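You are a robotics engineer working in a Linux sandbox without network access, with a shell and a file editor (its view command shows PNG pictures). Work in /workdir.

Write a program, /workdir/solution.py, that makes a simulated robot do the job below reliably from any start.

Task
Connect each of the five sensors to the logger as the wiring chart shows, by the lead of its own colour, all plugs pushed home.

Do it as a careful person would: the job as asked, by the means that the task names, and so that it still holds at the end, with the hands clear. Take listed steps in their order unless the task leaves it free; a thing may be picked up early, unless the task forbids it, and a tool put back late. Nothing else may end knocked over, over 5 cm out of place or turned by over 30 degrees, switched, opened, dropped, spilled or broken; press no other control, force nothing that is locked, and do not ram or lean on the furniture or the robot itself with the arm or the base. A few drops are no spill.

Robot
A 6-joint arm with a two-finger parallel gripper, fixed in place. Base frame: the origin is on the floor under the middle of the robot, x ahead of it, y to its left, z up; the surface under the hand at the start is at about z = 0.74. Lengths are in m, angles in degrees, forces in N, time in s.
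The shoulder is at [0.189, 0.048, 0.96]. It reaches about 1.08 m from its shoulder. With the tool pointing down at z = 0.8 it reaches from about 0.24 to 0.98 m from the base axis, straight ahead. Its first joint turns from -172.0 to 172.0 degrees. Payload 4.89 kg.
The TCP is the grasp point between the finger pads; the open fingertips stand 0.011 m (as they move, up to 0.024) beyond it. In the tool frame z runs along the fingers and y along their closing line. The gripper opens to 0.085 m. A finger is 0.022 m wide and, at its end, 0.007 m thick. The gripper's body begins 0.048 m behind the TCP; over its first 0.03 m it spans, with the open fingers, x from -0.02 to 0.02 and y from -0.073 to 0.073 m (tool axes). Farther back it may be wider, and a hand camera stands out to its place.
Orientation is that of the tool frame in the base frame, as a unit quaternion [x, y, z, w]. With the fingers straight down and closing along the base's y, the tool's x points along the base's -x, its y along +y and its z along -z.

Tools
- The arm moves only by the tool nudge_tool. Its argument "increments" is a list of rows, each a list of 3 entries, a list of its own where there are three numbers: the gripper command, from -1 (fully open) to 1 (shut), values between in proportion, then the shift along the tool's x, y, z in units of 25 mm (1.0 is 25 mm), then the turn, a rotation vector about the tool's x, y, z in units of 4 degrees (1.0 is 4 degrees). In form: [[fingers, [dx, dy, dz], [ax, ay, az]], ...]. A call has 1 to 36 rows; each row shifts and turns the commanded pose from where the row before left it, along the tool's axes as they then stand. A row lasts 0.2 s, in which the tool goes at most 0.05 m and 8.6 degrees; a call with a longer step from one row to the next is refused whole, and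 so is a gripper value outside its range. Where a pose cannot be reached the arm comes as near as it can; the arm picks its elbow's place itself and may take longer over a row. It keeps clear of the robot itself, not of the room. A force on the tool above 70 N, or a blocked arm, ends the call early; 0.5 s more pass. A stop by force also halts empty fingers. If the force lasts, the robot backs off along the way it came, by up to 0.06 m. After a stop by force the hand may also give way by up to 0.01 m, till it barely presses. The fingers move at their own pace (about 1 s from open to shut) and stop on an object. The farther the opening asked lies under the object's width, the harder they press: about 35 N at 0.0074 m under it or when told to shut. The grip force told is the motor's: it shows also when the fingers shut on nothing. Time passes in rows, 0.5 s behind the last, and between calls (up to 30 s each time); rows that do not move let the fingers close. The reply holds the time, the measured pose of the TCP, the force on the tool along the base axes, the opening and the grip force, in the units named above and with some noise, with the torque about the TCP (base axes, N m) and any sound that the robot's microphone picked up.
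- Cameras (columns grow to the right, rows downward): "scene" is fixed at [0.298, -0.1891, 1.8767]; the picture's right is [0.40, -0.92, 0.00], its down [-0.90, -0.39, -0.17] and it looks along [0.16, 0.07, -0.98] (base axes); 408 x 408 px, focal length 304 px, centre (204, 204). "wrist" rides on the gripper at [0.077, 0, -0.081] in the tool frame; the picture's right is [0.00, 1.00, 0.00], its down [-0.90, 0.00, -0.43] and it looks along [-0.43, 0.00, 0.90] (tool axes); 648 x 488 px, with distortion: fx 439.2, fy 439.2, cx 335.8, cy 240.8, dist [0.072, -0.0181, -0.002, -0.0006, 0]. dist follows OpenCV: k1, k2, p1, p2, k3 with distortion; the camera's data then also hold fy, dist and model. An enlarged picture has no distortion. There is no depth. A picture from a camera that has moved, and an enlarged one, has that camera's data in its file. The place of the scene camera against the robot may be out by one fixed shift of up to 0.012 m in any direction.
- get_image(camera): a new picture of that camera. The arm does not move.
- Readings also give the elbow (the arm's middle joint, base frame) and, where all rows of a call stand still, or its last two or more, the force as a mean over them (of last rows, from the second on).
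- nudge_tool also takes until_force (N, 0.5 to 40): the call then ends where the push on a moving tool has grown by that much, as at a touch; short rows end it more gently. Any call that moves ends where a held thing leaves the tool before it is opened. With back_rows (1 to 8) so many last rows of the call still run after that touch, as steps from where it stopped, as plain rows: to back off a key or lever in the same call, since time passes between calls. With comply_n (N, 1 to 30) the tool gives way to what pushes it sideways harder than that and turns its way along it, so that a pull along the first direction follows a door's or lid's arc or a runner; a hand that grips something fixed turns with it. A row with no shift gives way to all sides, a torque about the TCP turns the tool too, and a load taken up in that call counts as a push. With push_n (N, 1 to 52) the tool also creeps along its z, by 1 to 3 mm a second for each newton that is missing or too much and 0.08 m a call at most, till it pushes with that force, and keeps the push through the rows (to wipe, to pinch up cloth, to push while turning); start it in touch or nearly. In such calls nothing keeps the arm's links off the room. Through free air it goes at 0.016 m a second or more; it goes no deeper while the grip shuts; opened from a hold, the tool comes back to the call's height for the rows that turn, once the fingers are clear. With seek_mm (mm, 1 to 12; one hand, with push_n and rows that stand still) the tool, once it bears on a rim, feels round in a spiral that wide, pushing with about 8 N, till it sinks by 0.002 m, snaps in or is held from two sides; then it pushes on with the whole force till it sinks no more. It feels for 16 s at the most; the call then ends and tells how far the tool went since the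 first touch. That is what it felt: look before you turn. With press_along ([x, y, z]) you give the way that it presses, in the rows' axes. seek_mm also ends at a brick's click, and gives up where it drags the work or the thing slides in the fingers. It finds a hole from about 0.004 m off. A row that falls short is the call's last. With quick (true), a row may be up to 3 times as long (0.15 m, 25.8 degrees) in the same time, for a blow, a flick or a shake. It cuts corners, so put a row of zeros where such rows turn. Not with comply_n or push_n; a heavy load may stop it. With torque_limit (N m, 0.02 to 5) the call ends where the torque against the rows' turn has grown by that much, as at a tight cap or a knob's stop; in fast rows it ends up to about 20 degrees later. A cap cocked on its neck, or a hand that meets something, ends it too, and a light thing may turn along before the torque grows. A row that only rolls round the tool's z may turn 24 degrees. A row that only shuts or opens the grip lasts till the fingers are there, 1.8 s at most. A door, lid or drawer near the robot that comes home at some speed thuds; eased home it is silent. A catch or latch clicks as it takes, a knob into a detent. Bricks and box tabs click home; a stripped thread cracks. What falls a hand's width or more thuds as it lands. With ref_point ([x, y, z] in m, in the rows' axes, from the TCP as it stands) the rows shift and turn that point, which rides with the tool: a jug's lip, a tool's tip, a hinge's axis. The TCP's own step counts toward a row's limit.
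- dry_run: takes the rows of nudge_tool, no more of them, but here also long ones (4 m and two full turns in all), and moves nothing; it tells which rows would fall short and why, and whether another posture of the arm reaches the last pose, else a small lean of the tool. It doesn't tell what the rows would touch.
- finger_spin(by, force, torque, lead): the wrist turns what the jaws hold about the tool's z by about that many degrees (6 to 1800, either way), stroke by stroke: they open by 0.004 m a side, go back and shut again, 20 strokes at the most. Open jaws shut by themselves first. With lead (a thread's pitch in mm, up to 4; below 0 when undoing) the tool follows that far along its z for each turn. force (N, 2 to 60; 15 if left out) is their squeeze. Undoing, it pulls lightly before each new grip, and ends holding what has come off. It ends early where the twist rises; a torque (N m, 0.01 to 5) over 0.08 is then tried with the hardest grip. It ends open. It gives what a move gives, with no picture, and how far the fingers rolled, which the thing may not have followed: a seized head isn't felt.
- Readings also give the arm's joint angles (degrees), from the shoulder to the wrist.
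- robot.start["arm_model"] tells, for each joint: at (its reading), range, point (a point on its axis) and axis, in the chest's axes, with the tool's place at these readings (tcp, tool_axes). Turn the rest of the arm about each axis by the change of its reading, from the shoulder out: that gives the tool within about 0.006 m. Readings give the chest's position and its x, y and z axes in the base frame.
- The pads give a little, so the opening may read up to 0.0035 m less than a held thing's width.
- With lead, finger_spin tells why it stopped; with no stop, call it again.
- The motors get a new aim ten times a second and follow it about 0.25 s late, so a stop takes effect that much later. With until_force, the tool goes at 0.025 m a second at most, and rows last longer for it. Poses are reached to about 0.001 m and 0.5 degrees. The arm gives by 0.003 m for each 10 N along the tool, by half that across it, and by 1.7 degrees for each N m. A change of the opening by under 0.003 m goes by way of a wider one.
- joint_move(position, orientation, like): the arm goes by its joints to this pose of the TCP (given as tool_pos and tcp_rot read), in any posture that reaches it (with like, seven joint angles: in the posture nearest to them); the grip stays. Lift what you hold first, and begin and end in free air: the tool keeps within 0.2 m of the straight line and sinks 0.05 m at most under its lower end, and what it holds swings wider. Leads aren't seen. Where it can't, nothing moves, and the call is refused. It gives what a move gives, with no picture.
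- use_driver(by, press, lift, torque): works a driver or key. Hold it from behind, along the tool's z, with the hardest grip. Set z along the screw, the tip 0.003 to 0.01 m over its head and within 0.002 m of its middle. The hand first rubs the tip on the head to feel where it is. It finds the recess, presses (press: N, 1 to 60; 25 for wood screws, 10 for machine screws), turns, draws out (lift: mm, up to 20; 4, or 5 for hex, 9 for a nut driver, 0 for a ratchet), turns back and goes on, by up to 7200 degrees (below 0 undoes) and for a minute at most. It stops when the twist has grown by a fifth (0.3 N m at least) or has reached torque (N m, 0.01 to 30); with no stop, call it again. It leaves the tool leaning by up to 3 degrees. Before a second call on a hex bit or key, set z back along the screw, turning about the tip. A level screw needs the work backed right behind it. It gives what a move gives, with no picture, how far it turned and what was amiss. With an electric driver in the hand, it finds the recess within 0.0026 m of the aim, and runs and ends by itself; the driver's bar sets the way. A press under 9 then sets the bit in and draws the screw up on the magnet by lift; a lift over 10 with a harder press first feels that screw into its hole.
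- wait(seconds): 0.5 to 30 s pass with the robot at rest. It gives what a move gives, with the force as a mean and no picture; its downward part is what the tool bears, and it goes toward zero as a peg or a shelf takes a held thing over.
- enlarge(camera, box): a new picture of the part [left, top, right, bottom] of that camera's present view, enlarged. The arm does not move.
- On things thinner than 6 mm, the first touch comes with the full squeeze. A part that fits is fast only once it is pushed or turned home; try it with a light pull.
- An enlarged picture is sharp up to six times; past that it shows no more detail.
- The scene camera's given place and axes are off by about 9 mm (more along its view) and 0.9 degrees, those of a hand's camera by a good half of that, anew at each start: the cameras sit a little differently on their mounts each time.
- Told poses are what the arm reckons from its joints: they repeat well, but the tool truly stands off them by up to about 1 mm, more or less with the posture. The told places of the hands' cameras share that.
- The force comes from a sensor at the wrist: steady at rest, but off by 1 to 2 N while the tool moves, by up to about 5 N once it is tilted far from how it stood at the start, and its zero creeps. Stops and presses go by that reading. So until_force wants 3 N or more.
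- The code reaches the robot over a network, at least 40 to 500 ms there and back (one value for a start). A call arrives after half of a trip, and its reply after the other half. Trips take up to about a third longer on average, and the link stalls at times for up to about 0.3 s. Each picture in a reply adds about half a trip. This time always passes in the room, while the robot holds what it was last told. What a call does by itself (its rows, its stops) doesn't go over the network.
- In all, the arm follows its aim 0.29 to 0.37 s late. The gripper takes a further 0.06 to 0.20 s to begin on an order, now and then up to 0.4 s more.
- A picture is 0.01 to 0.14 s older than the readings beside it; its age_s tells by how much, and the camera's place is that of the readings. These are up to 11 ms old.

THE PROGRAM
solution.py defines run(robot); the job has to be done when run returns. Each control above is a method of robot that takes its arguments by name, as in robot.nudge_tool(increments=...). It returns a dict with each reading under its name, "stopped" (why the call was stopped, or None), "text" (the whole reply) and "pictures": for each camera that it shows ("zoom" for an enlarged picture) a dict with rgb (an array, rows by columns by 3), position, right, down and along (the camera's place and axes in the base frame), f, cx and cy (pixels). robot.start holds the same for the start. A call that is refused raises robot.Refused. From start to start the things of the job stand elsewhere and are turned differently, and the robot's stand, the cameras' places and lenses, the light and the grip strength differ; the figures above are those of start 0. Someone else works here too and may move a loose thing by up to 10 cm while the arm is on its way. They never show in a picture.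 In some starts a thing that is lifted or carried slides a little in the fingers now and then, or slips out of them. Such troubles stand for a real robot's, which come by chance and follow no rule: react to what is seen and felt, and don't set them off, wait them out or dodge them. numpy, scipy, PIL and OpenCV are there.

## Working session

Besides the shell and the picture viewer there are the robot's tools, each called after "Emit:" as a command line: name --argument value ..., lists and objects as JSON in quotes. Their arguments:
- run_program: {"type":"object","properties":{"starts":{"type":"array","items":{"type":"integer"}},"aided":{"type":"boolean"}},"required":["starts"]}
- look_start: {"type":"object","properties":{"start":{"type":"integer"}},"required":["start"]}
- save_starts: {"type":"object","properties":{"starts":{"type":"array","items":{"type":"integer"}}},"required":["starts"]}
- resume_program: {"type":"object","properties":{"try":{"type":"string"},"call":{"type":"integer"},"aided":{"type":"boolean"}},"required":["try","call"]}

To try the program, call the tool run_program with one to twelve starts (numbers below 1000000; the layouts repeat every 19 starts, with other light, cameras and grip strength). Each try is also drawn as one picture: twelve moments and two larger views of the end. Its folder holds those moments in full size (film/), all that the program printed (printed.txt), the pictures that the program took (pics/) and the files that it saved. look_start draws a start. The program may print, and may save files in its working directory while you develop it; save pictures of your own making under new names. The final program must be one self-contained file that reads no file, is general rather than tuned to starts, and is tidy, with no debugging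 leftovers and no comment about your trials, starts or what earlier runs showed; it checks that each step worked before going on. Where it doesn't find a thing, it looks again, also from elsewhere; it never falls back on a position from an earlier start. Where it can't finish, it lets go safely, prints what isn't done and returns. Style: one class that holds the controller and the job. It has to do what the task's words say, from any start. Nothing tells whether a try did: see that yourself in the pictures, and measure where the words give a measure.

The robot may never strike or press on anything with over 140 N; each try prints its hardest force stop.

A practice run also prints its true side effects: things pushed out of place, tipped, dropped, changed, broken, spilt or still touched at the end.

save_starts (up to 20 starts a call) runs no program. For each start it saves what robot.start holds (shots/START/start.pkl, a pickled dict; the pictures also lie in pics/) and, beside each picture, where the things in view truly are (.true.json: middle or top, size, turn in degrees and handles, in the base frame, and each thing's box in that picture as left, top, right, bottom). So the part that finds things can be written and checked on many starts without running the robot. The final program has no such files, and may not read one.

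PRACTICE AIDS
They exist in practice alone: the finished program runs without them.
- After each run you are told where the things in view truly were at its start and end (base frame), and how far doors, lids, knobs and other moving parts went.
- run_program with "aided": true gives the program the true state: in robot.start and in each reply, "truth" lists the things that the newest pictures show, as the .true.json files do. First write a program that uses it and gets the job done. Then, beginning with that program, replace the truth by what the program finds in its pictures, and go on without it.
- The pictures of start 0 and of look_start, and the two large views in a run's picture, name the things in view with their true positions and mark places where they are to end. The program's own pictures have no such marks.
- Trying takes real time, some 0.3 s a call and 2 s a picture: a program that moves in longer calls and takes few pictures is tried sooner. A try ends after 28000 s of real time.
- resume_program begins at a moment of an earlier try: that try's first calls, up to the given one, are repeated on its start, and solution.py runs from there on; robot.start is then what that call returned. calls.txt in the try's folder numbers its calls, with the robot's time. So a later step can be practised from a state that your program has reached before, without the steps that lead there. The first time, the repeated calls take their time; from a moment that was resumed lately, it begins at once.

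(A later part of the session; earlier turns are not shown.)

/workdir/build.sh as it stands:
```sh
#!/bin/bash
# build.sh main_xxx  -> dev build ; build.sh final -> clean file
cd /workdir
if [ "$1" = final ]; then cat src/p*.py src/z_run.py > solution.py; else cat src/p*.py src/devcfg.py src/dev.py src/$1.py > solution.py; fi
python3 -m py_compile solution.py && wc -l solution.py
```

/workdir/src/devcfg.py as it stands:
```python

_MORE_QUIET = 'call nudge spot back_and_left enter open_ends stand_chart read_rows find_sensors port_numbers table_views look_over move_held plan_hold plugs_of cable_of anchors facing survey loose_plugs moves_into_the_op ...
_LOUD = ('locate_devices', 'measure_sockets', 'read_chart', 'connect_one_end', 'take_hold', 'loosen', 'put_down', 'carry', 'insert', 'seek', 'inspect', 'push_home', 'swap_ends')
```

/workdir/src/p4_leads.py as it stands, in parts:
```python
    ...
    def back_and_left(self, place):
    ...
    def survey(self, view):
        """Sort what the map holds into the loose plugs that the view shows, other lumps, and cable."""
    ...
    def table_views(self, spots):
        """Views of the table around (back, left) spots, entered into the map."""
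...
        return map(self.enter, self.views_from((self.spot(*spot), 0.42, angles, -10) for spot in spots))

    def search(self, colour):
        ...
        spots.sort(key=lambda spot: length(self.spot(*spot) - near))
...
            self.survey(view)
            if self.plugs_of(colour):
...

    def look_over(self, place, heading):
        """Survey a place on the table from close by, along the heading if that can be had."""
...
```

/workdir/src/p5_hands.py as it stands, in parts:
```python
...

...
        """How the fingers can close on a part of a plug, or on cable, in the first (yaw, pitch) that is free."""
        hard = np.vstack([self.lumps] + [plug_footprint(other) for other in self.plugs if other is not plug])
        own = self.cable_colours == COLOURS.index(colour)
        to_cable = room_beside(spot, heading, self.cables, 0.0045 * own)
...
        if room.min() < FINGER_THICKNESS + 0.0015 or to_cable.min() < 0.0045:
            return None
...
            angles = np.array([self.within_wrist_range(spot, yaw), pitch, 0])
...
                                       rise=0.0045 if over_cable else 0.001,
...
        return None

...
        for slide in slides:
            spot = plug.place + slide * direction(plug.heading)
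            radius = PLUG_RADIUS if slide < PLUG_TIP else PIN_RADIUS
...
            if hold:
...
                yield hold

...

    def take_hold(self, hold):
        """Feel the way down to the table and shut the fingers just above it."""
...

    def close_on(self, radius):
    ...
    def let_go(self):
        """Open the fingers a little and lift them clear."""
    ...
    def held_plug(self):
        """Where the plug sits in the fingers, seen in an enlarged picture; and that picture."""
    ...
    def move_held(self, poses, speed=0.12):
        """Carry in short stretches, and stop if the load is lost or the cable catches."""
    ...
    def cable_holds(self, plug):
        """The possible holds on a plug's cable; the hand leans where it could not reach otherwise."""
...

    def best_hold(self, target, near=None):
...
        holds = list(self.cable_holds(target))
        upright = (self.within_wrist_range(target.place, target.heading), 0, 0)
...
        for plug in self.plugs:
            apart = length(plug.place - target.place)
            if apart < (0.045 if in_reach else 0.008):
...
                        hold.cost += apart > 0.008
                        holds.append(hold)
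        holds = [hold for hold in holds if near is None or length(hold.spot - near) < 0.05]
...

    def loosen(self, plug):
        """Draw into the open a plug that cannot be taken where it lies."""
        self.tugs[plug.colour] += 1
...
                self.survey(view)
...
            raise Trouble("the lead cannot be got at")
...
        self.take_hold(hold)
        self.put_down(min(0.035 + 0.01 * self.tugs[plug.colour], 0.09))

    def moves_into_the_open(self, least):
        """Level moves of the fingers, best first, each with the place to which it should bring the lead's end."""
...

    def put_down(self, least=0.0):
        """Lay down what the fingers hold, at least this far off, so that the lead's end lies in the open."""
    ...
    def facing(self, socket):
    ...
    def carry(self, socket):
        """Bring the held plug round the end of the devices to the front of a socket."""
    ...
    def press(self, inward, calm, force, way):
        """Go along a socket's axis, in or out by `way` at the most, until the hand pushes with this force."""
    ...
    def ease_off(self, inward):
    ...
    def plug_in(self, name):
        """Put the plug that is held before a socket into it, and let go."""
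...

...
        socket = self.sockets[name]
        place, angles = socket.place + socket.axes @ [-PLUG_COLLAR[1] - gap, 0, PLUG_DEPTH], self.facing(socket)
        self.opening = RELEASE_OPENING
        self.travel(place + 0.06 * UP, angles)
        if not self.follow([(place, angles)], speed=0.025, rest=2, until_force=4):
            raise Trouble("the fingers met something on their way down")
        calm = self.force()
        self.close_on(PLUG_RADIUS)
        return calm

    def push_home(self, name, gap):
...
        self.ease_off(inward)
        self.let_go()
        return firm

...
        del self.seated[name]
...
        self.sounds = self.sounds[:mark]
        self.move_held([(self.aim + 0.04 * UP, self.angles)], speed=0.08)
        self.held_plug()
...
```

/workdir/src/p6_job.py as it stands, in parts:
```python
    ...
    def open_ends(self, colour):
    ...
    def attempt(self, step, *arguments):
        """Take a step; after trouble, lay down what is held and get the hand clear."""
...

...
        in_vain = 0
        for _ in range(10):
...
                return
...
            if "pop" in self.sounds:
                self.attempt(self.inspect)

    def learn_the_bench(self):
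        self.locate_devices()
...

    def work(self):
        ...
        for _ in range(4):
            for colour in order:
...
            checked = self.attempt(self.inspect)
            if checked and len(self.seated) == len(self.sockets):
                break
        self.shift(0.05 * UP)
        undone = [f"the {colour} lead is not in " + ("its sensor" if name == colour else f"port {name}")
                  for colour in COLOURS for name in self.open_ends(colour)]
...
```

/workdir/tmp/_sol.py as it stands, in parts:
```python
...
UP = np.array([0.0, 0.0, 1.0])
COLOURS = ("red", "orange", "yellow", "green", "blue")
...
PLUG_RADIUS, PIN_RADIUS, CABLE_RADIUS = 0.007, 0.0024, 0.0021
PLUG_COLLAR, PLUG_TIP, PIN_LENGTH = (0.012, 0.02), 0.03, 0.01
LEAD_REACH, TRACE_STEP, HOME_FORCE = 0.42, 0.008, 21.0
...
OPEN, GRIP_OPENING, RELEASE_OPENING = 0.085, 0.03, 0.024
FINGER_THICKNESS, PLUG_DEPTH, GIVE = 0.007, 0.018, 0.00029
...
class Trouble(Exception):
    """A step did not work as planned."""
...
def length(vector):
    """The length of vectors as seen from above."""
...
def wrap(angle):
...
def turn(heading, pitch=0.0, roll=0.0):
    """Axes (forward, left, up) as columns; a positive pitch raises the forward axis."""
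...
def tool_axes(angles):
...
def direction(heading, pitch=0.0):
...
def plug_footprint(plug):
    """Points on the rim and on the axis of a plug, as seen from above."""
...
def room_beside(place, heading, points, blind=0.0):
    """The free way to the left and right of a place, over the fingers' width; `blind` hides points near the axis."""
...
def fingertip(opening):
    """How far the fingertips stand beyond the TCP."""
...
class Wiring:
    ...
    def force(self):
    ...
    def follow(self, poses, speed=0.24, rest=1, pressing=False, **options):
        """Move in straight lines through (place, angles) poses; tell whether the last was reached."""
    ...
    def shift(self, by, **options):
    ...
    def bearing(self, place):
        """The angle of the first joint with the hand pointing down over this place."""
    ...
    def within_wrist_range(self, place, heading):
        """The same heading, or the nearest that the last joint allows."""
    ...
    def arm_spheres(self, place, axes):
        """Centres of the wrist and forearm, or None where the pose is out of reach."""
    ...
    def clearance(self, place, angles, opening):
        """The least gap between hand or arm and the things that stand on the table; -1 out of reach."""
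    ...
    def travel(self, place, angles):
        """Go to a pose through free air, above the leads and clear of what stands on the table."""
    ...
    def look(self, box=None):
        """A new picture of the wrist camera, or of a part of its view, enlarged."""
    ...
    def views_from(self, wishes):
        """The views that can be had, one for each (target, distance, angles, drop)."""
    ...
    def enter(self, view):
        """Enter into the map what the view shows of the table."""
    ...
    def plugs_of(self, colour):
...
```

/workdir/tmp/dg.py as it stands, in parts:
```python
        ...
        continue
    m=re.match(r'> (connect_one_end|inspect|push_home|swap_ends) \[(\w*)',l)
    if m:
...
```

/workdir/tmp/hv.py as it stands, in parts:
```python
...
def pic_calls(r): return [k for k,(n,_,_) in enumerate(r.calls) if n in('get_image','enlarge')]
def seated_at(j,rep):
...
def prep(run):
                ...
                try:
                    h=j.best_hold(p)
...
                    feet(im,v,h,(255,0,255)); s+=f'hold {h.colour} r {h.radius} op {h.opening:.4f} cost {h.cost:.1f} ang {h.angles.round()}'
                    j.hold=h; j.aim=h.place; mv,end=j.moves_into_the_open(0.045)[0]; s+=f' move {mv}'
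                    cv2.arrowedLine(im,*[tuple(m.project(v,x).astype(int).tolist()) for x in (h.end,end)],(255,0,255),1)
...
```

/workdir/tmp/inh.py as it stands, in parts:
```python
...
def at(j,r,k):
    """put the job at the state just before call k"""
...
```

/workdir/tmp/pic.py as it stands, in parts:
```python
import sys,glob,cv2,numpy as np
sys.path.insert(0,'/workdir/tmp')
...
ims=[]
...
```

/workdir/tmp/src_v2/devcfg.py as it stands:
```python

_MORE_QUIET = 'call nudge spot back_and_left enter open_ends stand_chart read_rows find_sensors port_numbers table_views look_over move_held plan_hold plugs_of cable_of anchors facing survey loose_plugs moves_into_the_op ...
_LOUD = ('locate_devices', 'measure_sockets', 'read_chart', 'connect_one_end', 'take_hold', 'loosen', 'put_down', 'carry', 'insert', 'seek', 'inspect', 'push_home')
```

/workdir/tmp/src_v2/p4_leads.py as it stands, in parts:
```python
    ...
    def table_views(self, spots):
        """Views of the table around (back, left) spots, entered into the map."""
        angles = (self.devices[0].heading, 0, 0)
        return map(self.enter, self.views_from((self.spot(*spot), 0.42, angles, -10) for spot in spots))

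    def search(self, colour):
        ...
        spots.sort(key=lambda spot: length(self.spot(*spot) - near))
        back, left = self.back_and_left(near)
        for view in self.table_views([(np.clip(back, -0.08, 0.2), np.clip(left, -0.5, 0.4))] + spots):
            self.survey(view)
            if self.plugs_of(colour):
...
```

```bash
cd /workdir && cp -r src tmp/src_v2 && python3 - <<'EOF'
import re
p='src/p5_hands.py'; s=open(p).read()
old=s[s.index('    def plan_hold('):s.index('    def take_hold(')]
new='''    def plan_hold(self, colour, spot, heading, half_width, stances, plug=None):
        """How the fingers can close on a part of a plug, or on cable, in the first (yaw, pitch) that is free."""
        hard = np.vstack([self.lumps] + [plug_footprint(other) for other in self.plugs if other is not plug])
        own = self.cable_colours == COLOURS.index(colour)
        to_cable = room_beside(spot, heading, self.cables, 0.0045 * own)
        over_cable = plug is not None and to_cable.min() < half_width + 0.0115
        room = np.minimum(room_beside(spot, heading, hard), 1.0 if over_cable else to_cable) - half_width
        if room.min() < FINGER_THICKNESS + 0.0015 or to_cable.min() < 0.0045:
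            return None
        cost = 1.5 * over_cable + 6 * sum(length(spot - before) < 0.008 for before in self.tried)
        for (rank, (yaw, pitch)), widest in itertools.product(enumerate(stances), (0.008, 0.0035)):
            gaps = np.minimum((room - FINGER_THICKNESS) / 2, widest)
            opening = 2 * half_width + gaps.sum()
            angles = np.array([self.within_wrist_range(spot, yaw), pitch, 0])
            place = np.r_[spot[:2], self.table + 0.003 * np.sin(np.radians(abs(pitch)))]
            place += (gaps[0] - gaps[1]) / 2 * direction(heading + 90)
            place += turn(*angles) @ [0.008 * np.sign(pitch), 0, fingertip(opening)]
            if all(self.clearance(place + rise * UP, angles, opening) > 0.004 for rise in (0, 0.03, 0.06)):
                return SimpleNamespace(colour=colour, spot=spot, end=plug.place if plug else spot, tail=0.0,
                                       radius=CABLE_RADIUS, place=place, angles=angles, opening=opening,
                                       rise=0.0045 if over_cable else 0.001,
                                       cost=cost + 0.008 / gaps.min() + 0.3 * rank)
        return None

    def plug_holds(self, plug, slides, skew=0, any_stance=False):
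        """The possible holds at these places along a plug. Fingers that come askew turn it as they shut."""
        heading = plug.heading + skew
        stances = [(heading, 0)]
        if any_stance:
            yaws = sorted((heading, heading + 180), key=lambda yaw: abs(wrap(yaw - self.bearing(plug.place))))
            stances = [(yaw, pitch) for pitch in (0, 26, -26) for yaw in yaws]
        for slide in slides:
            spot = plug.place + slide * direction(plug.heading)
            radius = PLUG_RADIUS if slide < PLUG_TIP else PIN_RADIUS
            half_width = (radius + 0.011 * np.sin(np.radians(abs(skew)))) / np.cos(np.radians(skew))
            hold = self.plan_hold(plug.colour, spot, heading, half_width, stances, plug)
            if hold:
                hold.radius = radius
                hold.cost += min(100 * abs(slide), 1) + 3 * (1 - plug.score) + abs(skew) / 20
                yield hold

    def plan_grip(self, plug):
        """The best hold by which a plug can be put into a socket, or None."""
        holds = self.plug_holds(plug, (0, -0.002, 0.003, -0.004))
        return min((hold for hold in holds if hold.cost < 6.5), key=lambda hold: hold.cost, default=None)

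'''
s=s.replace(old,new)
old=s[s.index('    def best_hold('):s.index('    def moves_into_the_open(')]
new='''    def best_hold(self, target, near=None):
        """The best hold by which to move a plug, or else another that lies in its way; None if there is none."""
        holds = list(self.cable_holds(target))
        upright = (self.within_wrist_range(target.place, target.heading), 0, 0)
        in_reach = self.arm_spheres(target.place + PLUG_DEPTH * UP, tool_axes(upright)) is not None
        for plug in self.plugs:
            apart = length(plug.place - target.place)
            if apart < (0.045 if in_reach else 0.008):
                for skew, slides in ((0, (0, -0.008, 0.008, 0.015, 0.021, 0.026, 0.034)),
                                     (30, (-0.004, 0.004, 0.012)), (-30, (-0.004, 0.004, 0.012))):
                    for hold in self.plug_holds(plug, slides, skew, any_stance=True):
                        hold.cost += apart > 0.008
                        holds.append(hold)
        holds = [hold for hold in holds if near is None or length(hold.spot - near) < 0.05]
        return min(holds, key=lambda hold: hold.cost, default=None)

    def loosen(self, plug):
        """Draw into the open a plug that cannot be taken where it lies."""
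        self.tugs[plug.colour] += 1
        first = self.best_hold(plug)
        if first is None or first.cost > 5.5:
            for view in self.table_views([self.back_and_left(plug.place - 0.08 * direction(plug.heading))]):
                self.survey(view)
                first = self.best_hold(plug)
        if first is None:
            raise Trouble("the lead cannot be got at")
        self.look_over(first.spot, first.angles[0])
        hold = self.best_hold(plug, first.spot)
        if hold is None:
            self.tried.append(first.spot)
            raise Trouble("there is no room for the fingers")
        self.take_hold(hold)
        self.put_down(min(0.035 + 0.01 * self.tugs[plug.colour], 0.09))

'''
s=s.replace(old,new)
old=s[s.index('    def push_home('):]
new='''    def take_seated(self, name, gap=0.0):
        """Take hold of the plug in a socket; give the force as it was before."""
        socket = self.sockets[name]
        place, angles = socket.place + socket.axes @ [-PLUG_COLLAR[1] - gap, 0, PLUG_DEPTH], self.facing(socket)
        self.opening = RELEASE_OPENING
        self.travel(place + 0.06 * UP, angles)
        if not self.follow([(place, angles)], speed=0.025, rest=2, until_force=4):
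            raise Trouble("the fingers met something on their way down")
        calm = self.force()
        self.close_on(PLUG_RADIUS)
        return calm

    def push_home(self, name, gap):
        """Push in a plug that stands out of its socket by `gap`; tell whether it came to a stop."""
        inward = self.sockets[name].axes[:, 0]
        firm = self.press(inward, self.take_seated(name, gap), HOME_FORCE, gap + 0.004)
        self.ease_off(inward)
        self.let_go()
        return firm

    def swap_ends(self, colour):
        """Move a lead's one seated plug to its other socket: that tows the loose plug out of a bad place."""
        (goal,), mark = self.open_ends(colour), len(self.sounds)
        name = colour if goal != colour else self.ports[colour]
        self.take_seated(name)
        del self.seated[name]
        self.hold = SimpleNamespace(colour=colour, spot=self.aim, end=self.aim, tail=0.0, rise=0.001,
                                    place=np.r_[self.aim[:2], self.table + PLUG_RADIUS + PLUG_DEPTH])
        self.shift(-0.03 * self.sockets[name].axes[:, 0], speed=0.02, pressing=True)
        self.sounds = self.sounds[:mark]
        self.move_held([(self.aim + 0.04 * UP, self.angles)], speed=0.08)
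        self.held_plug()
        self.carry(self.sockets[goal])
        self.plug_in(goal)
        self.expected[colour] = (self.sockets[name].place + self.sockets[goal].place) / 2
'''
s=s.replace(old,new)
open(p,'w').write(s)

p='src/p4_leads.py'; s=open(p).read()
s=s.replace('''        angles = (self.devices[0].heading, 0, 0)
        return map(self.enter, self.views_from((self.spot(*spot), 0.42, angles, -10) for spot in spots))
''','''        angles, spots = (self.devices[0].heading, 0, 0), np.clip(spots, (-0.1, -0.5), (0.26, 0.4))
        return map(self.enter, self.views_from((self.spot(*spot), 0.42, angles, -10) for spot in spots))
''')
s=s.replace('''        back, left = self.back_and_left(near)
        for view in self.table_views([(np.clip(back, -0.08, 0.2), np.clip(left, -0.5, 0.4))] + spots):
''','''        for view in self.table_views([self.back_and_left(near)] + spots):
''')
open(p,'w').write(s)

p='src/p6_job.py'; s=open(p).read()
s=s.replace('''            for colour in order:
                for _ in range(7):
                    if self.open_ends(colour):
                        self.attempt(self.connect_one_end, colour)
                    if "pop" in self.sounds:
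                        self.attempt(self.inspect)
''','''            for colour in order:
                self.connect(colour)
''')
s=s.replace('''    def learn_the_bench(self):''','''    def connect(self, colour):
        """Work on a lead until both its plugs are in, or until it is better to come back to it."""
        in_vain = 0
        for _ in range(10):
            left_to_do = len(self.open_ends(colour))
            if not left_to_do:
                return
            towing = left_to_do == 1 and in_vain >= 4
            self.attempt(self.swap_ends if towing else self.connect_one_end, colour)
            in_vain = 0 if towing or len(self.open_ends(colour)) < left_to_do else in_vain + 1
            if "pop" in self.sounds:
                self.attempt(self.inspect)

    def learn_the_bench(self):''')
open(p,'w').write(s)

p='src/devcfg.py'; s=open(p).read()
s=s.replace("measure_gaps'","measure_gaps connect take_seated'").replace("'push_home')","'push_home', 'swap_ends')")
open(p,'w').write(s)
p='tmp/dg.py'; s=open(p).read()
s=s.replace("(connect_one_end|inspect|push_home)","(connect_one_end|inspect|push_home|swap_ends)")
open(p,'w').write(s)
p='tmp/hv.py'; s=open(p).read()
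s=s.replace("h=j.best_hold(p); feet","h=j.best_hold(p)\n                    if h is None: raise m.Trouble('none')\n                    feet").replace("cost {h.cost:.1f}'\n                    j.hold","cost {h.cost:.1f} ang {h.angles.round()}'\n                    j.hold")
open(p,'w').write(s)
EOF
./build.sh main_all && cat tmp/st.py | head -20 && cd tmp && python3 hv.py 013_start10 21 23 26 35 85 42
```

```text
1536 solution.py
import sys,glob,pickle,numpy as np,cv2
sys.path.insert(0,'/workdir/tmp')
import replay
from m import mont
np.set_printoptions(precision=4,suppress=True,linewidth=200)
m=replay.module(sorted(glob.glob('/workdir/src/p*.py')))
def load(n):
    state,views=pickle.load(open(glob.glob(f'/workdir/runs/01[01]_start{n}/state.pkl')[0],'rb'))
    class R: start=None
    s=pickle.load(open(f'/workdir/shots/{n}/start.pkl','rb'))
    R.start=s
    j=m.Wiring(R); vars(j).update(state)
    for v in views: v.rgb=v.rgb.astype(np.float32)
    return j,views
def bgr(rgb): return (np.clip(rgb,0,1)*255).astype(np.uint8)[...,::-1].copy()
21 red 0.92 none
23 red 0.92 none
26 red 0.86 hold red r 0.0021 op 0.0177 cost 4.1 ang [57.  0.  0.] move [-0.0425  0.0736  0.    ]
35 red 0.93 hold red r 0.0024 op 0.0208 cost 2.2 ang [76.  0.  0.] move [-0.0435 -0.0116  0.    ]
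35 red 0.87 hold red r 0.0024 op 0.0208 cost 3.2 ang [76.  0.  0.] move [-0.0435 -0.0116  0.    ]
85 red 0.91 hold red r 0.007 op 0.0449 cost 3.2 ang [-12.   0.   0.] move [-0.0318  0.0318  0.    ]
42 orange 0.88 hold orange r 0.0024 op 0.0180 cost 2.9 ang [10.  0.  0.] move [-0.1207 -0.0324  0.    ]
42 orange 0.84 hold orange r 0.0024 op 0.0180 cost 3.9 ang [10.  0.  0.] move [-0.1207 -0.0324  0.    ]
42 blue 0.85 hold blue r 0.007 op 0.0300 cost 2.0 ang [-10.  26.   0.] move [-0.0563  0.0325  0.    ]
survey s 1.02
```

View /workdir/tmp/m.jpg

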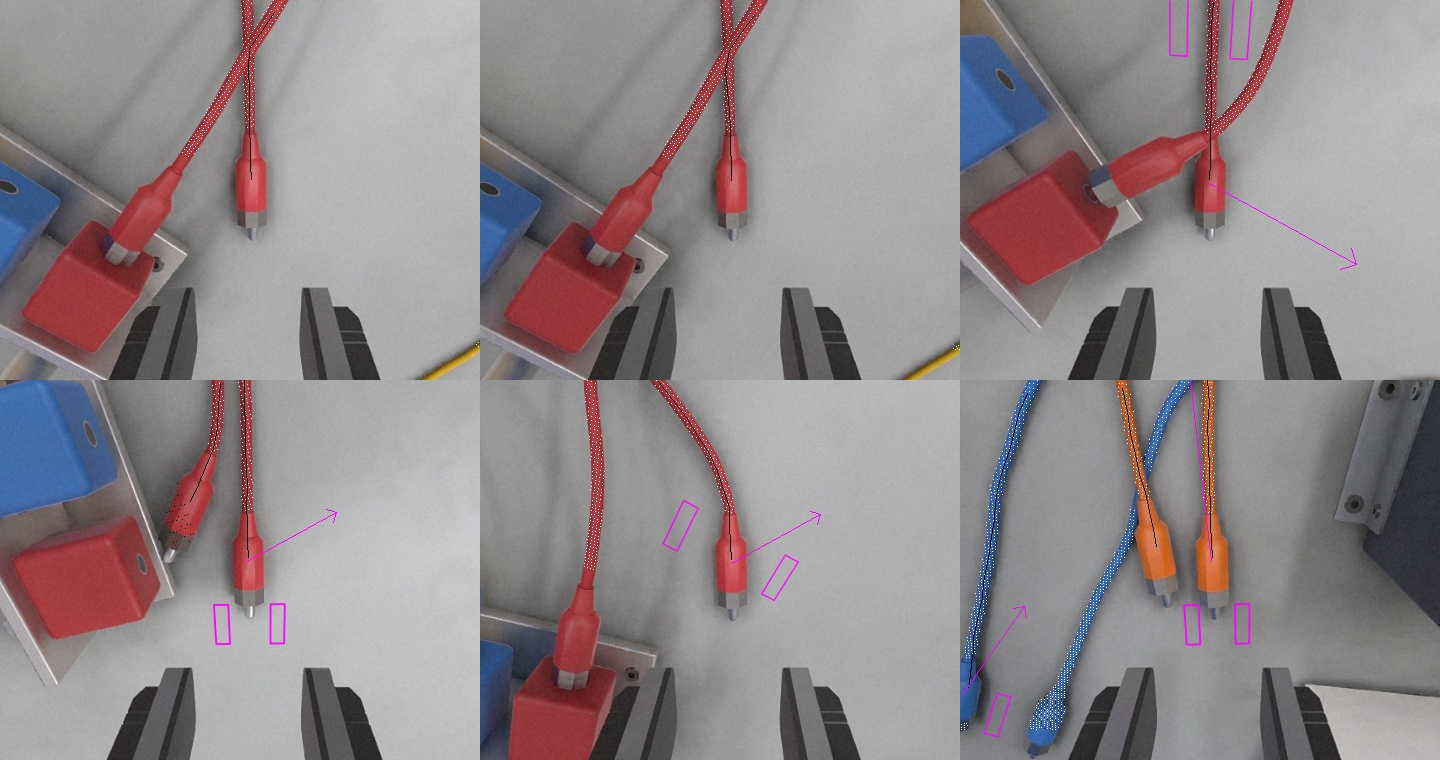

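```bash
cd /workdir/tmp && cat > t7.py <<'EOF'
from hv import *
import itertools
j,r=prep('013_start10'); P=pic_calls(r)
k=P[20]; at(j,r,k); seated_at(j,r.calls[k][2]); v=j.enter(j.look()); j.survey(v)
p=j.plugs_of('red')[0]; print(p.place,p.heading)
out=[]
for sl,sk,pi,fl in itertools.product((-.012,0,.012,.026,.034),(-45,-30,-15,0,15,30,45),(0,26,-26,-40),(0,180)):
    rad=.007 if sl<.03 else .0024
    op=2*(rad+.011*np.sin(np.radians(abs(sk))))/np.cos(np.radians(sk))+.007
    spot=p.place+sl*m.direction(p.heading); ang=np.array([j.within_wrist_range(spot,p.heading+sk+fl),pi,0])
    place=np.r_[spot[:2],j.table+.0013]+m.turn(*ang)@[.008*np.sign(pi),0,m.fingertip(op)]
    out.append((round(min(j.clearance(place+z*m.UP,ang,op) for z in(0,.03,.06))*1000,1),sl,sk,pi,fl))
for o in sorted(out)[::-1][:16]: print(o)
EOF
python3 t7.py
```

```text
[0.5945 0.1509 0.7475] 38.465844272085974
(np.float64(7.8), 0.034, 45, -40, 0)
(np.float64(7.7), 0.034, 30, -40, 0)
(np.float64(5.7), 0, 45, -40, 0)
(np.float64(5.3), 0.026, 30, -40, 0)
(np.float64(5.3), 0.012, 45, -40, 0)
(np.float64(4.9), 0.034, 45, 26, 180)
(np.float64(4.9), 0.034, 45, -26, 0)
(np.float64(4.6), 0.012, 30, -40, 0)
(np.float64(4.5), 0.012, 45, 26, 180)
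(np.float64(4.5), 0.012, 45, -26, 0)
(np.float64(4.1), 0.026, 45, -40, 0)
(np.float64(3.4), 0.034, 15, 26, 180)
(np.float64(3.4), 0.034, 15, -26, 0)
(np.float64(3.1), 0, 45, 26, 180)
(np.float64(3.1), 0, 45, -26, 0)
(np.float64(2.7), 0.026, 30, 26, 180)
```

```bash
cd /workdir && sed -i 's/for pitch in (0, 26, -26) for yaw in yaws/for pitch in (0, 26, -26, -40) for yaw in yaws/' src/p5_hands.py && ./build.sh main_all && cd tmp && python3 hv.py 013_start10 21
```

```text
1536 solution.py
21 red 0.92 hold red r 0.007 op 0.0359 cost 6.8 ang [ 68. -40.   0.] move [-0.0325  0.0563  0.    ]
survey s 0.43
```

Emit:
run_program --starts '[21,26,10,20,22,23,24,25]' --aided true

```text
start 21: the program ran to its end; ended at 1401 s after 940 calls; force stops 0; side effects: none; picture: runs/014_start21/film.png
truly, at the start (base frame, m): red lead middle [0.665, 0.223, 0.743]; red plug middle [0.815, 0.227, 0.747], turned -101.0 degrees; red plug middle [0.807, 0.185, 0.747], turned -94.0 degrees; blue lead middle [0.815, -0.466, 0.746]; blue plug middle [0.92, -0.365, 0.747], turned -52.0 degrees; blue plug middle [0.947, -0.4, 0.747], turned -52.0 degrees; yellow lead middle [0.582, 0.253, 0.743]; yellow plug middle [0.7, 0.333, 0.747], turned -75.0 degrees; yellow plug middle [0.741, 0.266, 0.748], turned -72.0 degrees; green lead middle [0.714, -0.522, 0.744]; green plug middle [0.856, -0.537, 0.747], turned -105.0 degrees; green plug middle [0.854, -0.582, 0.747], turned -106.0 degrees; orange lead middle [0.69, -0.453, 0.744]; orange plug middle [0.839, -0.43, 0.747], turned -89.0 degrees; orange plug middle [0.834, -0.474, 0.747], turned -94.0 degrees
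truly, at the end (base frame, m): red lead middle [0.584, -0.035, 0.762]; red plug middle [0.674, -0.184, 0.788], turned -90.0 degrees; red plug middle [0.674, 0.118, 0.788], turned -90.0 degrees; blue lead middle [0.576, -0.044, 0.776]; blue plug middle [0.674, 0.074, 0.788], turned -90.0 degrees; blue plug middle [0.673, -0.143, 0.788], turned -94.0 degrees; yellow lead middle [0.574, -0.094, 0.768]; yellow plug middle [0.673, -0.261, 0.788], turned -95.0 degrees; yellow plug middle [0.674, 0.03, 0.788], turned -90.0 degrees; orange lead middle [0.555, -0.13, 0.758]; orange plug middle [0.673, -0.223, 0.787], turned -92.0 degrees; orange plug middle [0.674, -0.058, 0.788], turned -90.0 degrees
CAPPED

start 26: the program ran to its end; ended at 571 s after 387 calls; force stops 0; side effects: none; picture: runs/014_start26/film.png
truly, at the start (base frame, m): red lead middle [0.579, 0.108, 0.767]; red plug middle [0.703, 0.175, 0.747], turned -76.0 degrees; red plug middle [0.713, 0.132, 0.747], turned -76.0 degrees; blue lead middle [0.445, -0.506, 0.743]; blue plug middle [0.591, -0.533, 0.747], turned -109.0 degrees; blue plug middle [0.577, -0.573, 0.747], turned -109.0 degrees; yellow lead middle [0.436, 0.194, 0.743]; yellow plug middle [0.567, 0.265, 0.747], turned -70.0 degrees; yellow plug middle [0.582, 0.223, 0.747], turned -70.0 degrees; green lead middle [0.556, -0.586, 0.743]; green plug middle [0.697, -0.54, 0.747], turned -81.0 degrees; green plug middle [0.704, -0.584, 0.747], turned -81.0 degrees; orange lead middle [0.696, -0.406, 0.77]; orange plug middle [0.673, -0.322, 0.747], turned -85.0 degrees; orange plug middle [0.673, -0.364, 0.747], turned -84.0 degrees
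truly, at the end (base frame, m): red lead middle [0.442, -0.087, 0.763]; red plug middle [0.524, -0.233, 0.788], turned -2.0 degrees; blue lead middle [0.404, -0.085, 0.763]; blue plug middle [0.524, -0.194, 0.788], turned -90.0 degrees; yellow lead middle [0.423, -0.166, 0.764]; yellow plug middle [0.524, -0.313, 0.788], turned -90.0 degrees; yellow plug middle [0.524, -0.02, 0.787], turned -90.0 degrees; green lead middle [0.421, -0.209, 0.766]; green plug middle [0.524, -0.352, 0.788], turned -90.0 degrees; green plug middle [0.524, -0.064, 0.788], turned -90.0 degrees; orange lead middle [0.514, -0.157, 0.799]; orange plug middle [0.524, -0.273, 0.788], turned -90.0 degrees; orange plug middle [0.524, -0.108, 0.788], turned -90.0 degrees; wiring chart middle [0.872, -0.245, 0.873], turned -92.0 degrees
[] troubles 0 tugs 0

start 10: the program ran to its end; ended at 763 s after 438 calls; force stops 0; side effects: none; picture: runs/014_start10/film.png
truly, at the start (base frame, m): red lead middle [0.601, 0.179, 0.743]; red plug middle [0.741, 0.227, 0.747], turned -79.0 degrees; red plug middle [0.749, 0.184, 0.747], turned -80.0 degrees; blue lead middle [0.7, -0.459, 0.743]; blue plug middle [0.847, -0.476, 0.747], turned -106.0 degrees; blue plug middle [0.836, -0.519, 0.747], turned -101.0 degrees; yellow lead middle [0.654, 0.325, 0.743]; yellow plug middle [0.802, 0.32, 0.747], turned -100.0 degrees; yellow plug middle [0.794, 0.277, 0.747], turned -100.0 degrees; green lead middle [0.649, -0.592, 0.743]; green plug middle [0.797, -0.591, 0.747], turned -98.0 degrees; green plug middle [0.791, -0.635, 0.747], turned -98.0 degrees; orange lead middle [0.598, -0.441, 0.745]; orange plug middle [0.742, -0.399, 0.747], turned -79.0 degrees; orange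 plug middle [0.741, -0.425, 0.747], turned -72.0 degrees
truly, at the end (base frame, m): red lead middle [0.525, -0.033, 0.762]; red plug middle [0.624, -0.183, 0.787], turned -90.0 degrees; red plug middle [0.624, 0.118, 0.787], turned -90.0 degrees; blue lead middle [0.503, -0.037, 0.763]; blue plug middle [0.624, -0.144, 0.788], turned -90.0 degrees; blue plug middle [0.624, 0.074, 0.787], turned -90.0 degrees; yellow lead middle [0.509, -0.111, 0.771]; yellow plug middle [0.624, -0.262, 0.787], turned -90.0 degrees; yellow plug middle [0.624, 0.03, 0.788], turned -90.0 degrees; green lead middle [0.509, -0.162, 0.772]; green plug middle [0.624, -0.302, 0.788], turned -90.0 degrees; green plug middle [0.624, -0.014, 0.788], turned -90.0 degrees; orange lead middle [0.487, -0.14, 0.758]; orange plug middle [0.624, -0.058, 0.787], turned -90.0 degrees; orange plug middle [0.624, -0.223, 0.788], turned -90.0 degrees; wiring chart middle [0.884, -0.126, 0.873], turned -87.0 degrees
[] troubles 0 tugs 3

start 20: the program ran to its end; ended at 1401 s after 974 calls; force stops 1, the hardest at 70 N; side effects: none; picture: runs/014_start20/film.png
truly, at the start (base frame, m): red lead middle [0.506, 0.059, 0.743]; red plug middle [0.658, 0.063, 0.747], turned -97.0 degrees; red plug middle [0.645, 0.021, 0.747], turned -94.0 degrees; blue lead middle [0.496, -0.689, 0.744]; blue plug middle [0.638, -0.634, 0.747], turned -74.0 degrees; blue plug middle [0.639, -0.68, 0.747], turned -72.0 degrees; yellow lead middle [0.387, 0.073, 0.744]; yellow plug middle [0.533, 0.102, 0.747], turned -90.0 degrees; yellow plug middle [0.535, 0.057, 0.747], turned -87.0 degrees; green lead middle [0.596, -0.654, 0.743]; green plug middle [0.735, -0.7, 0.747], turned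 -113.0 degrees; green plug middle [0.717, -0.74, 0.747], turned -114.0 degrees; orange lead middle [0.522, -0.532, 0.743]; orange plug middle [0.669, -0.514, 0.747], turned -92.0 degrees; orange plug middle [0.668, -0.558, 0.747], turned -92.0 degrees; wiring chart middle [0.79, -0.268, 0.873], turned -99.0 degrees
truly, at the end (base frame, m): red lead middle [0.384, -0.191, 0.778]; red plug middle [0.296, -0.28, 0.747], turned 109.0 degrees; blue lead middle [0.368, -0.167, 0.769]; blue plug middle [0.474, -0.076, 0.788], turned 90.0 degrees; blue plug middle [0.473, -0.293, 0.788], turned 87.0 degrees; yellow lead middle [0.305, -0.305, 0.698]; yellow plug middle [0.473, -0.412, 0.787], turned 80.0 degrees; green lead middle [0.302, -0.245, 0.688]; green plug middle [0.474, -0.164, 0.787], turned -90.0 degrees; orange lead middle [0.347, -0.299, 0.759]; orange plug middle [0.474, -0.372, 0.787], turned -91.0 degrees; orange plug middle [0.474, -0.208, 0.788], turned -90.0 degrees; wiring chart middle [0.79, -0.268, 0.873], turned -99.0 degrees
CAPPED

start 22: the program ran to its end; ended at 728 s after 463 calls; force stops 0; side effects: none; picture: runs/014_start22/film.png
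truly, at the start (base frame, m): red lead middle [0.565, 0.147, 0.743]; red plug middle [0.71, 0.178, 0.747], turned -86.0 degrees; red plug middle [0.713, 0.134, 0.747], turned -86.0 degrees; blue lead middle [0.791, -0.394, 0.751]; blue plug middle [0.912, -0.435, 0.747], turned -118.0 degrees; blue plug middle [0.891, -0.474, 0.747], turned -118.0 degrees; yellow lead middle [0.576, 0.285, 0.743]; yellow plug middle [0.724, 0.299, 0.747], turned -93.0 degrees; yellow plug middle [0.721, 0.255, 0.747], turned -93.0 degrees; green lead middle [0.714, -0.701, 0.743]; green plug middle [0.837, -0.619, 0.747], turned -65.0 degrees; green plug middle [0.856, -0.658, 0.747], turned -65.0 degrees; orange lead middle [0.678, -0.496, 0.743]; orange plug middle [0.796, -0.406, 0.747], turned -61.0 degrees; orange plug middle [0.817, -0.444, 0.747], turned -61.0 degrees; wiring chart middle [0.888, -0.112, 0.873], turned -99.0 degrees
truly, at the end (base frame, m): red lead middle [0.525, -0.083, 0.764]; red plug middle [0.624, -0.233, 0.788], turned -91.0 degrees; blue lead middle [0.567, -0.099, 0.774]; blue plug middle [0.624, -0.194, 0.788], turned -90.0 degrees; yellow lead middle [0.521, -0.166, 0.767]; yellow plug middle [0.624, -0.313, 0.788], turned -90.0 degrees; yellow plug middle [0.624, -0.02, 0.788], turned -90.0 degrees; green lead middle [0.52, -0.209, 0.768]; green plug middle [0.624, -0.352, 0.788], turned -90.0 degrees; green plug middle [0.624, -0.064, 0.788], turned -90.0 degrees; orange lead middle [0.495, -0.192, 0.761]; orange plug middle [0.624, -0.273, 0.788], turned -90.0 degrees; orange plug middle [0.624, -0.108, 0.788], turned -90.0 degrees; wiring chart middle [0.888, -0.112, 0.873], turned -99.0 degrees
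[] troubles 1 tugs 2

start 23: the program ran to its end; ended at 702 s after 431 calls; force stops 0; side effects: none; picture: runs/014_start23/film.png
truly, at the start (base frame, m): red lead middle [0.417, 0.088, 0.743]; red plug middle [0.565, 0.081, 0.747], turned -101.0 degrees; red plug middle [0.557, 0.038, 0.747], turned -101.0 degrees; blue lead middle [0.683, -0.633, 0.744]; blue plug middle [0.779, -0.526, 0.747], turned -90.0 degrees; blue plug middle [0.778, -0.57, 0.747], turned -91.0 degrees; yellow lead middle [0.641, 0.062, 0.743]; yellow plug middle [0.756, 0.044, 0.747], turned -70.0 degrees; yellow plug middle [0.772, 0.002, 0.747], turned -70.0 degrees; green lead middle [0.641, -0.736, 0.743]; green plug middle [0.785, -0.722, 0.747], turned -95.0 degrees; green plug middle [0.789, -0.766, 0.747], turned -95.0 degrees; orange lead middle [0.56, -0.649, 0.743]; orange plug middle [0.695, -0.572, 0.747], turned -62.0 degrees; orange plug middle [0.696, -0.621, 0.747], turned -67.0 degrees
truly, at the end (base frame, m): red lead middle [0.439, -0.185, 0.764]; red plug middle [0.523, -0.033, 0.787], turned -88.0 degrees; red plug middle [0.523, -0.333, 0.787], turned -91.0 degrees; blue lead middle [0.44, -0.206, 0.78]; blue plug middle [0.524, -0.076, 0.787], turned -90.0 degrees; blue plug middle [0.524, -0.294, 0.788], turned -91.0 degrees; yellow lead middle [0.44, -0.263, 0.771]; yellow plug middle [0.523, -0.121, 0.788], turned -88.0 degrees; yellow plug middle [0.523, -0.413, 0.788], turned -91.0 degrees; green lead middle [0.42, -0.306, 0.769]; green plug middle [0.523, -0.452, 0.788], turned -91.0 degrees; green plug middle [0.523, -0.164, 0.789], turned -91.0 degrees; orange lead middle [0.394, -0.282, 0.76]; orange plug middle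 [0.523, -0.373, 0.787], turned -91.0 degrees; orange plug middle [0.523, -0.208, 0.787], turned -90.0 degrees; wiring chart middle [0.789, -0.253, 0.873], turned -94.0 degrees
[] troubles 0 tugs 2

start 24: the program ran to its end; ended at 798 s after 469 calls; force stops 0; side effects: none; picture: runs/014_start24/film.png
truly, at the start (base frame, m): red lead middle [0.642, 0.141, 0.743]; red plug middle [0.76, 0.073, 0.747], turned -129.0 degrees; red plug middle [0.733, 0.039, 0.747], turned -129.0 degrees; blue lead middle [0.625, -0.596, 0.743]; blue plug middle [0.757, -0.546, 0.747], turned -71.0 degrees; blue plug middle [0.771, -0.587, 0.747], turned -71.0 degrees; yellow lead middle [0.429, 0.124, 0.743]; yellow plug middle [0.533, 0.23, 0.747], turned -53.0 degrees; yellow plug middle [0.56, 0.194, 0.747], turned -53.0 degrees; green lead middle [0.625, -0.691, 0.743]; green plug middle [0.771, -0.665, 0.747], turned -88.0 degrees; green plug middle [0.772, -0.709, 0.747], turned -88.0 degrees; orange lead middle [0.54, -0.564, 0.743]; orange plug middle [0.681, -0.517, 0.747], turned -80.0 degrees; orange plug middle [0.689, -0.56, 0.747], turned -80.0 degrees; wiring chart middle [0.786, -0.237, 0.873], turned -99.0 degrees
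truly, at the end (base frame, m): red lead middle [0.459, -0.135, 0.766]; red plug middle [0.524, -0.283, 0.788], turned -90.0 degrees; red plug middle [0.524, 0.018, 0.788], turned -90.0 degrees; blue lead middle [0.426, -0.142, 0.767]; blue plug middle [0.524, -0.026, 0.788], turned -90.0 degrees; blue plug middle [0.524, -0.244, 0.788], turned -90.0 degrees; yellow lead middle [0.421, -0.213, 0.76]; yellow plug middle [0.524, -0.363, 0.788], turned -90.0 degrees; yellow plug middle [0.524, -0.07, 0.788], turned -90.0 degrees; green lead middle [0.42, -0.257, 0.768]; green plug middle [0.524, -0.402, 0.788], turned -90.0 degrees; green plug middle [0.524, -0.114, 0.788], turned -90.0 degrees; orange lead middle [0.395, -0.23, 0.76]; orange plug middle [0.524, -0.323, 0.788], turned -90.0 degrees; orange plug middle [0.524, -0.158, 0.787], turned -90.0 degrees; wiring chart middle [0.786, -0.237, 0.873], turned -99.0 degrees
[] troubles 1 tugs 4

start 25: the program ran to its end; ended at 926 s after 534 calls; force stops 0; side effects: none; picture: runs/014_start25/film.png
truly, at the start (base frame, m): red lead middle [0.457, 0.214, 0.743]; red plug middle [0.605, 0.22, 0.747], turned -96.0 degrees; red plug middle [0.601, 0.176, 0.747], turned -96.0 degrees; blue lead middle [0.699, -0.406, 0.743]; blue plug middle [0.853, -0.418, 0.747], turned -104.0 degrees; blue plug middle [0.832, -0.458, 0.747], turned -100.0 degrees; yellow lead middle [0.471, 0.405, 0.743]; yellow plug middle [0.613, 0.361, 0.747], turned -116.0 degrees; yellow plug middle [0.594, 0.322, 0.747], turned -116.0 degrees; green lead middle [0.637, -0.59, 0.743]; green plug middle [0.785, -0.579, 0.747], turned -94.0 degrees; green plug middle [0.781, -0.623, 0.747], turned -94.0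 degrees; orange lead middle [0.615, -0.379, 0.744]; orange plug middle [0.761, -0.368, 0.747], turned -97.0 degrees; orange plug middle [0.761, -0.407, 0.747], turned -94.0 degrees
truly, at the end (base frame, m): red lead middle [0.488, -0.034, 0.765]; red plug middle [0.574, 0.118, 0.788], turned -89.0 degrees; red plug middle [0.573, -0.183, 0.787], turned -90.0 degrees; blue lead middle [0.454, -0.036, 0.764]; blue plug middle [0.574, -0.144, 0.788], turned -90.0 degrees; blue plug middle [0.574, 0.074, 0.788], turned -90.0 degrees; yellow lead middle [0.47, -0.116, 0.769]; yellow plug middle [0.574, -0.263, 0.788], turned -90.0 degrees; yellow plug middle [0.574, 0.03, 0.788], turned -90.0 degrees; green lead middle [0.469, -0.16, 0.767]; green plug middle [0.574, -0.302, 0.788], turned -90.0 degrees; green plug middle [0.574, -0.014, 0.788], turned -90.0 degrees; orange lead middle [0.475, -0.139, 0.759]; orange plug middle [0.574, -0.222, 0.788], turned -91.0 degrees; orange plug middle [0.573, -0.059, 0.788], turned -87.0 degrees; wiring chart middle [0.852, -0.12, 0.873], turned -94.0 degrees
[] troubles 3 tugs 4
```

```bash
cd /workdir && python3 tmp/dg.py 014_start21 | cut -c1-200
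```

```text
#35 t46 red p17(0.804,0.185)h-4 grip c1.4 IN
#67 t92 red p21(0.812,0.228)h-10 grip c1.3 !! the lead slipped out of the fingers.
#79 t112 red p23(0.816,0.223)h-8 LOOSEN p24 red body(0.824,0.222) c2.1 MOVE (0.045,0.000)
#96 t136 red p26(0.860,0.223)h-8 grip c1.2 IN
#132 t186 orange p30(0.836,-0.430)h0 grip c2.8 rise IN
#166 t233 orange p34(0.774,-0.426)h12 LOOSEN p35 blue pin(0.815,-0.444) c3.7 MOVE (-0.032,-0.032)
#183 t260 orange p37(0.777,-0.426)h13 grip c1.3 IN
#218 t309 yellow p41(0.559,0.195)h80 grip c1.2 IN
#248 t353 yellow p45(0.514,0.170)h82 grip c1.3 IN
#281 t400 blue p49(0.687,-0.363)h-19 LOOSEN p50 green pin(0.690,-0.405) c3.6 MOVE (0.032,-0.056)
#298 t428 blue p52(0.715,-0.357)h-14 LOOSEN p53 blue body(0.723,-0.393) c7.1 lean26 MOVE (-0.055,0.000)
#316 t468 blue p55(0.712,-0.358)h-24 LOOSEN p57 blue cable(0.565,-0.220) c7.2 MOVE (-0.082,0.022)
#336 t501 blue p59(0.650,-0.315)h-24 LOOSEN p61 blue cable(0.515,-0.216) c6.3 MOVE (0.000,0.275)
#358 t535 blue p63(0.549,-0.108)h-70 grip c4.3 rise !! the plug sits badly in the fingers. MOVE (0.000,-0.280)
#385 t575 blue p67(0.525,-0.276)h-52 LOOSEN p68 blue body(0.540,-0.297) c2.5 MOVE (0.042,-0.074)
#403 t602 blue p70(0.566,-0.350)h-49 grip c1.5 IN
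#434 t646 blue p74(0.608,-0.364)h-66 grip c1.3 IN
#467 t694 green !! the plug is not where it was seen.
#476 t707 green NOPLUG LOOSEN !! there is no room for the fingers.
#505 t747 green NOPLUG LOOSEN !! the lead cannot be got at.
#534 t792 green NOPLUG LOOSEN !! the lead cannot be got at.
#563 t836 green NOPLUG LOOSEN !! the lead cannot be got at.
#592 t879 green NOPLUG LOOSEN !! the lead cannot be got at.
#621 t922 green NOPLUG LOOSEN !! the lead cannot be got at.
#650 t966 green NOPLUG LOOSEN !! the lead cannot be got at.
#679 t1009 green NOPLUG LOOSEN !! the lead cannot be got at.
#708 t1053 green NOPLUG LOOSEN !! the lead cannot be got at.
#737 t1096 inspect re:-1.1 or:-1.0 ye:-1.1 bl:-1.1 2:-1.3 3:-0.4 4:-1.6 1:-0.9
#741 t1101 green NOPLUG LOOSEN !! the lead cannot be got at.
#770 t1146 green NOPLUG LOOSEN !! the lead cannot be got at.
#799 t1190 green NOPLUG LOOSEN !! the lead cannot be got at.
#828 t1234 green NOPLUG LOOSEN !! the lead cannot be got at.
#857 t1277 green NOPLUG LOOSEN !! the lead cannot be got at.
#886 t1320 green NOPLUG LOOSEN !! the lead cannot be got at.
#915 t1364 green
```

```bash
cd /workdir && python3 tmp/dg.py 014_start20 | cut -c1-200
```

```text
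#35 t46 orange p17(0.665,-0.514)h-2 grip c1.4 IN
#68 t93 orange p21(0.443,-0.543)h-17 grip c1.2 IN
#101 t138 red p25(0.641,0.021)h-4 grip c1.3 IN
#134 t184 red p29(0.650,0.063)h-0 grip c1.3 IN
#169 t232 yellow p33(0.475,0.066)h47 grip c1.5 IN
#200 t275 yellow !! the plug is not where it was seen.
#205 t282 yellow !! the plug is not where it was seen.
#210 t290 yellow !! the plug is not where it was seen.
#215 t297 yellow !! the plug is not where it was seen.
#220 t305 swap_ends *pop* IN
#247 t345 yellow p47(0.384,-0.131)h53 grip c3.0 rise IN
#274 t383 green *pop* p51(0.731,-0.698)h-23 LOOSEN p52 green body(0.731,-0.698) c1.9 lean26 MOVE (-0.032,0.121)
#292 t412 inspect re:None or:-0.6 ye:-0.7 re:None re:None 2:-0.3 3:-0.1 4:-0.0
#300 t423 green p58(0.704,-0.577)h-9 grip c1.3 IN
#334 t470 green p62(0.685,-0.718)h-31 LOOSEN p63 green body(0.685,-0.718) c1.9 lean26 MOVE (-0.030,0.111)
#352 t497 green p65(0.658,-0.608)h-19 grip c1.3 IN
#388 t546 blue p69(0.448,-0.530)h-48 LOOSEN p70 blue pin(0.472,-0.554) c3.1 MOVE (0.046,-0.046)
#405 t572 blue p72(0.431,-0.540)h-64 grip c3.4 IN
#437 t616 blue p76(0.389,-0.436)h-45 grip c2.9 rise !! the lead caught on something. MOVE (0.000,0.000)
#459 t646 blue p79(0.422,-0.306)h16 LOOSEN p80 blue cable(0.386,-0.316) c3.3 MOVE (-0.050,-0.188) *pop*
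#478 t674 inspect or:-0.6 ye:-0.5 gr:-0.4 2:2.4 3:-0.2 4:-0.2 5:None 1:0.2 5:None 5:None
#486 t684 push_home or:-0.8 ye:-0.7 gr:-0.6 2:-0.1 3:-0.0 4:-0.1 1:0.1
#499 t709 blue p88(0.425,-0.472)h-19 grip c1.5 IN
#534 t758 inspect or:-0.4 ye:-0.3 gr:-0.1 bl:-0.1 2:-0.2 3:-0.0 4:-0.1 1:0.1
#538 t762 red !! the plug is not where it was seen.
#547 t779 red NOPLUG LOOSEN !! the lead cannot be got at.
#576 t823 red NOPLUG LOOSEN !! the lead cannot be got at.
#605 t863 red NOPLUG LOOSEN !! the lead cannot be got at.
#634 t902 swap_ends *pop* *pop* SEEK notin !! no plug is seen in the fingers. MOVE (-0.010,0.039)
#663 t951 inspect or:-0.7 ye:-0.3 gr:-0.3 bl:-0.3 3:-0.3 4:None 1:-0.7 4:None 4:None
#671 t961 red p147(0.347,-0.083)h-1 LOOSEN p148 red body(0.347,-0.083) c4.0 lean-26 rise MOVE (0.025,0.092)
#689 t988 red p150(0.366,-0.039)h-17 LOOSEN p151 red body(0.366,-0.038) c3.9 lean-26 rise MOVE (0.022,0.082) !! the lead slipped out of the fingers.
#704 t1010 red p153(0.368,-0.048)h-25 LOOSEN p154 red body(0.368,-0.048) c4.0 lean-26 rise MOVE (0.000,0.090)
#722 t1035 red p156(0.342,-0.025)h-18 LOOSEN p157 red body(0.342,-0.026) c4.0 lean-26 rise MOVE (0.064,0.064) !! the lead caught on something. MOVE (0.030,0.052)
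#742 t1065 red p161(0.357,-0.036)h133 LOOSEN !! the lead cannot be got at.
#753 t1086 yellow NOPLUG LOOSEN !! the lead cannot be got at.
#782 t1136 yellow NOPLUG LOOSEN !! there is no room for the fingers.
#813 t1177 yellow NOPLUG LOOSEN !! the lead cannot be got at.
#842 t1219 yellow NOPLUG LOOSEN !! the lead cannot be got at.
#871 t1255 swap_ends *pop * *snap * IN
#899 t1295 yellow NOPLUG LOOSEN !! the lead cannot be got at.
#928 t1341 yellow NOPLUG LOOSEN !! the lead cannot be got at.
#957 t1380 yellow
```

```bash
cd /workdir && python3 tmp/pic.py 014_start21 4 0.75 13 14 29 33 48 56 62 66 73 76 77 78
```

```text
(no output)
```

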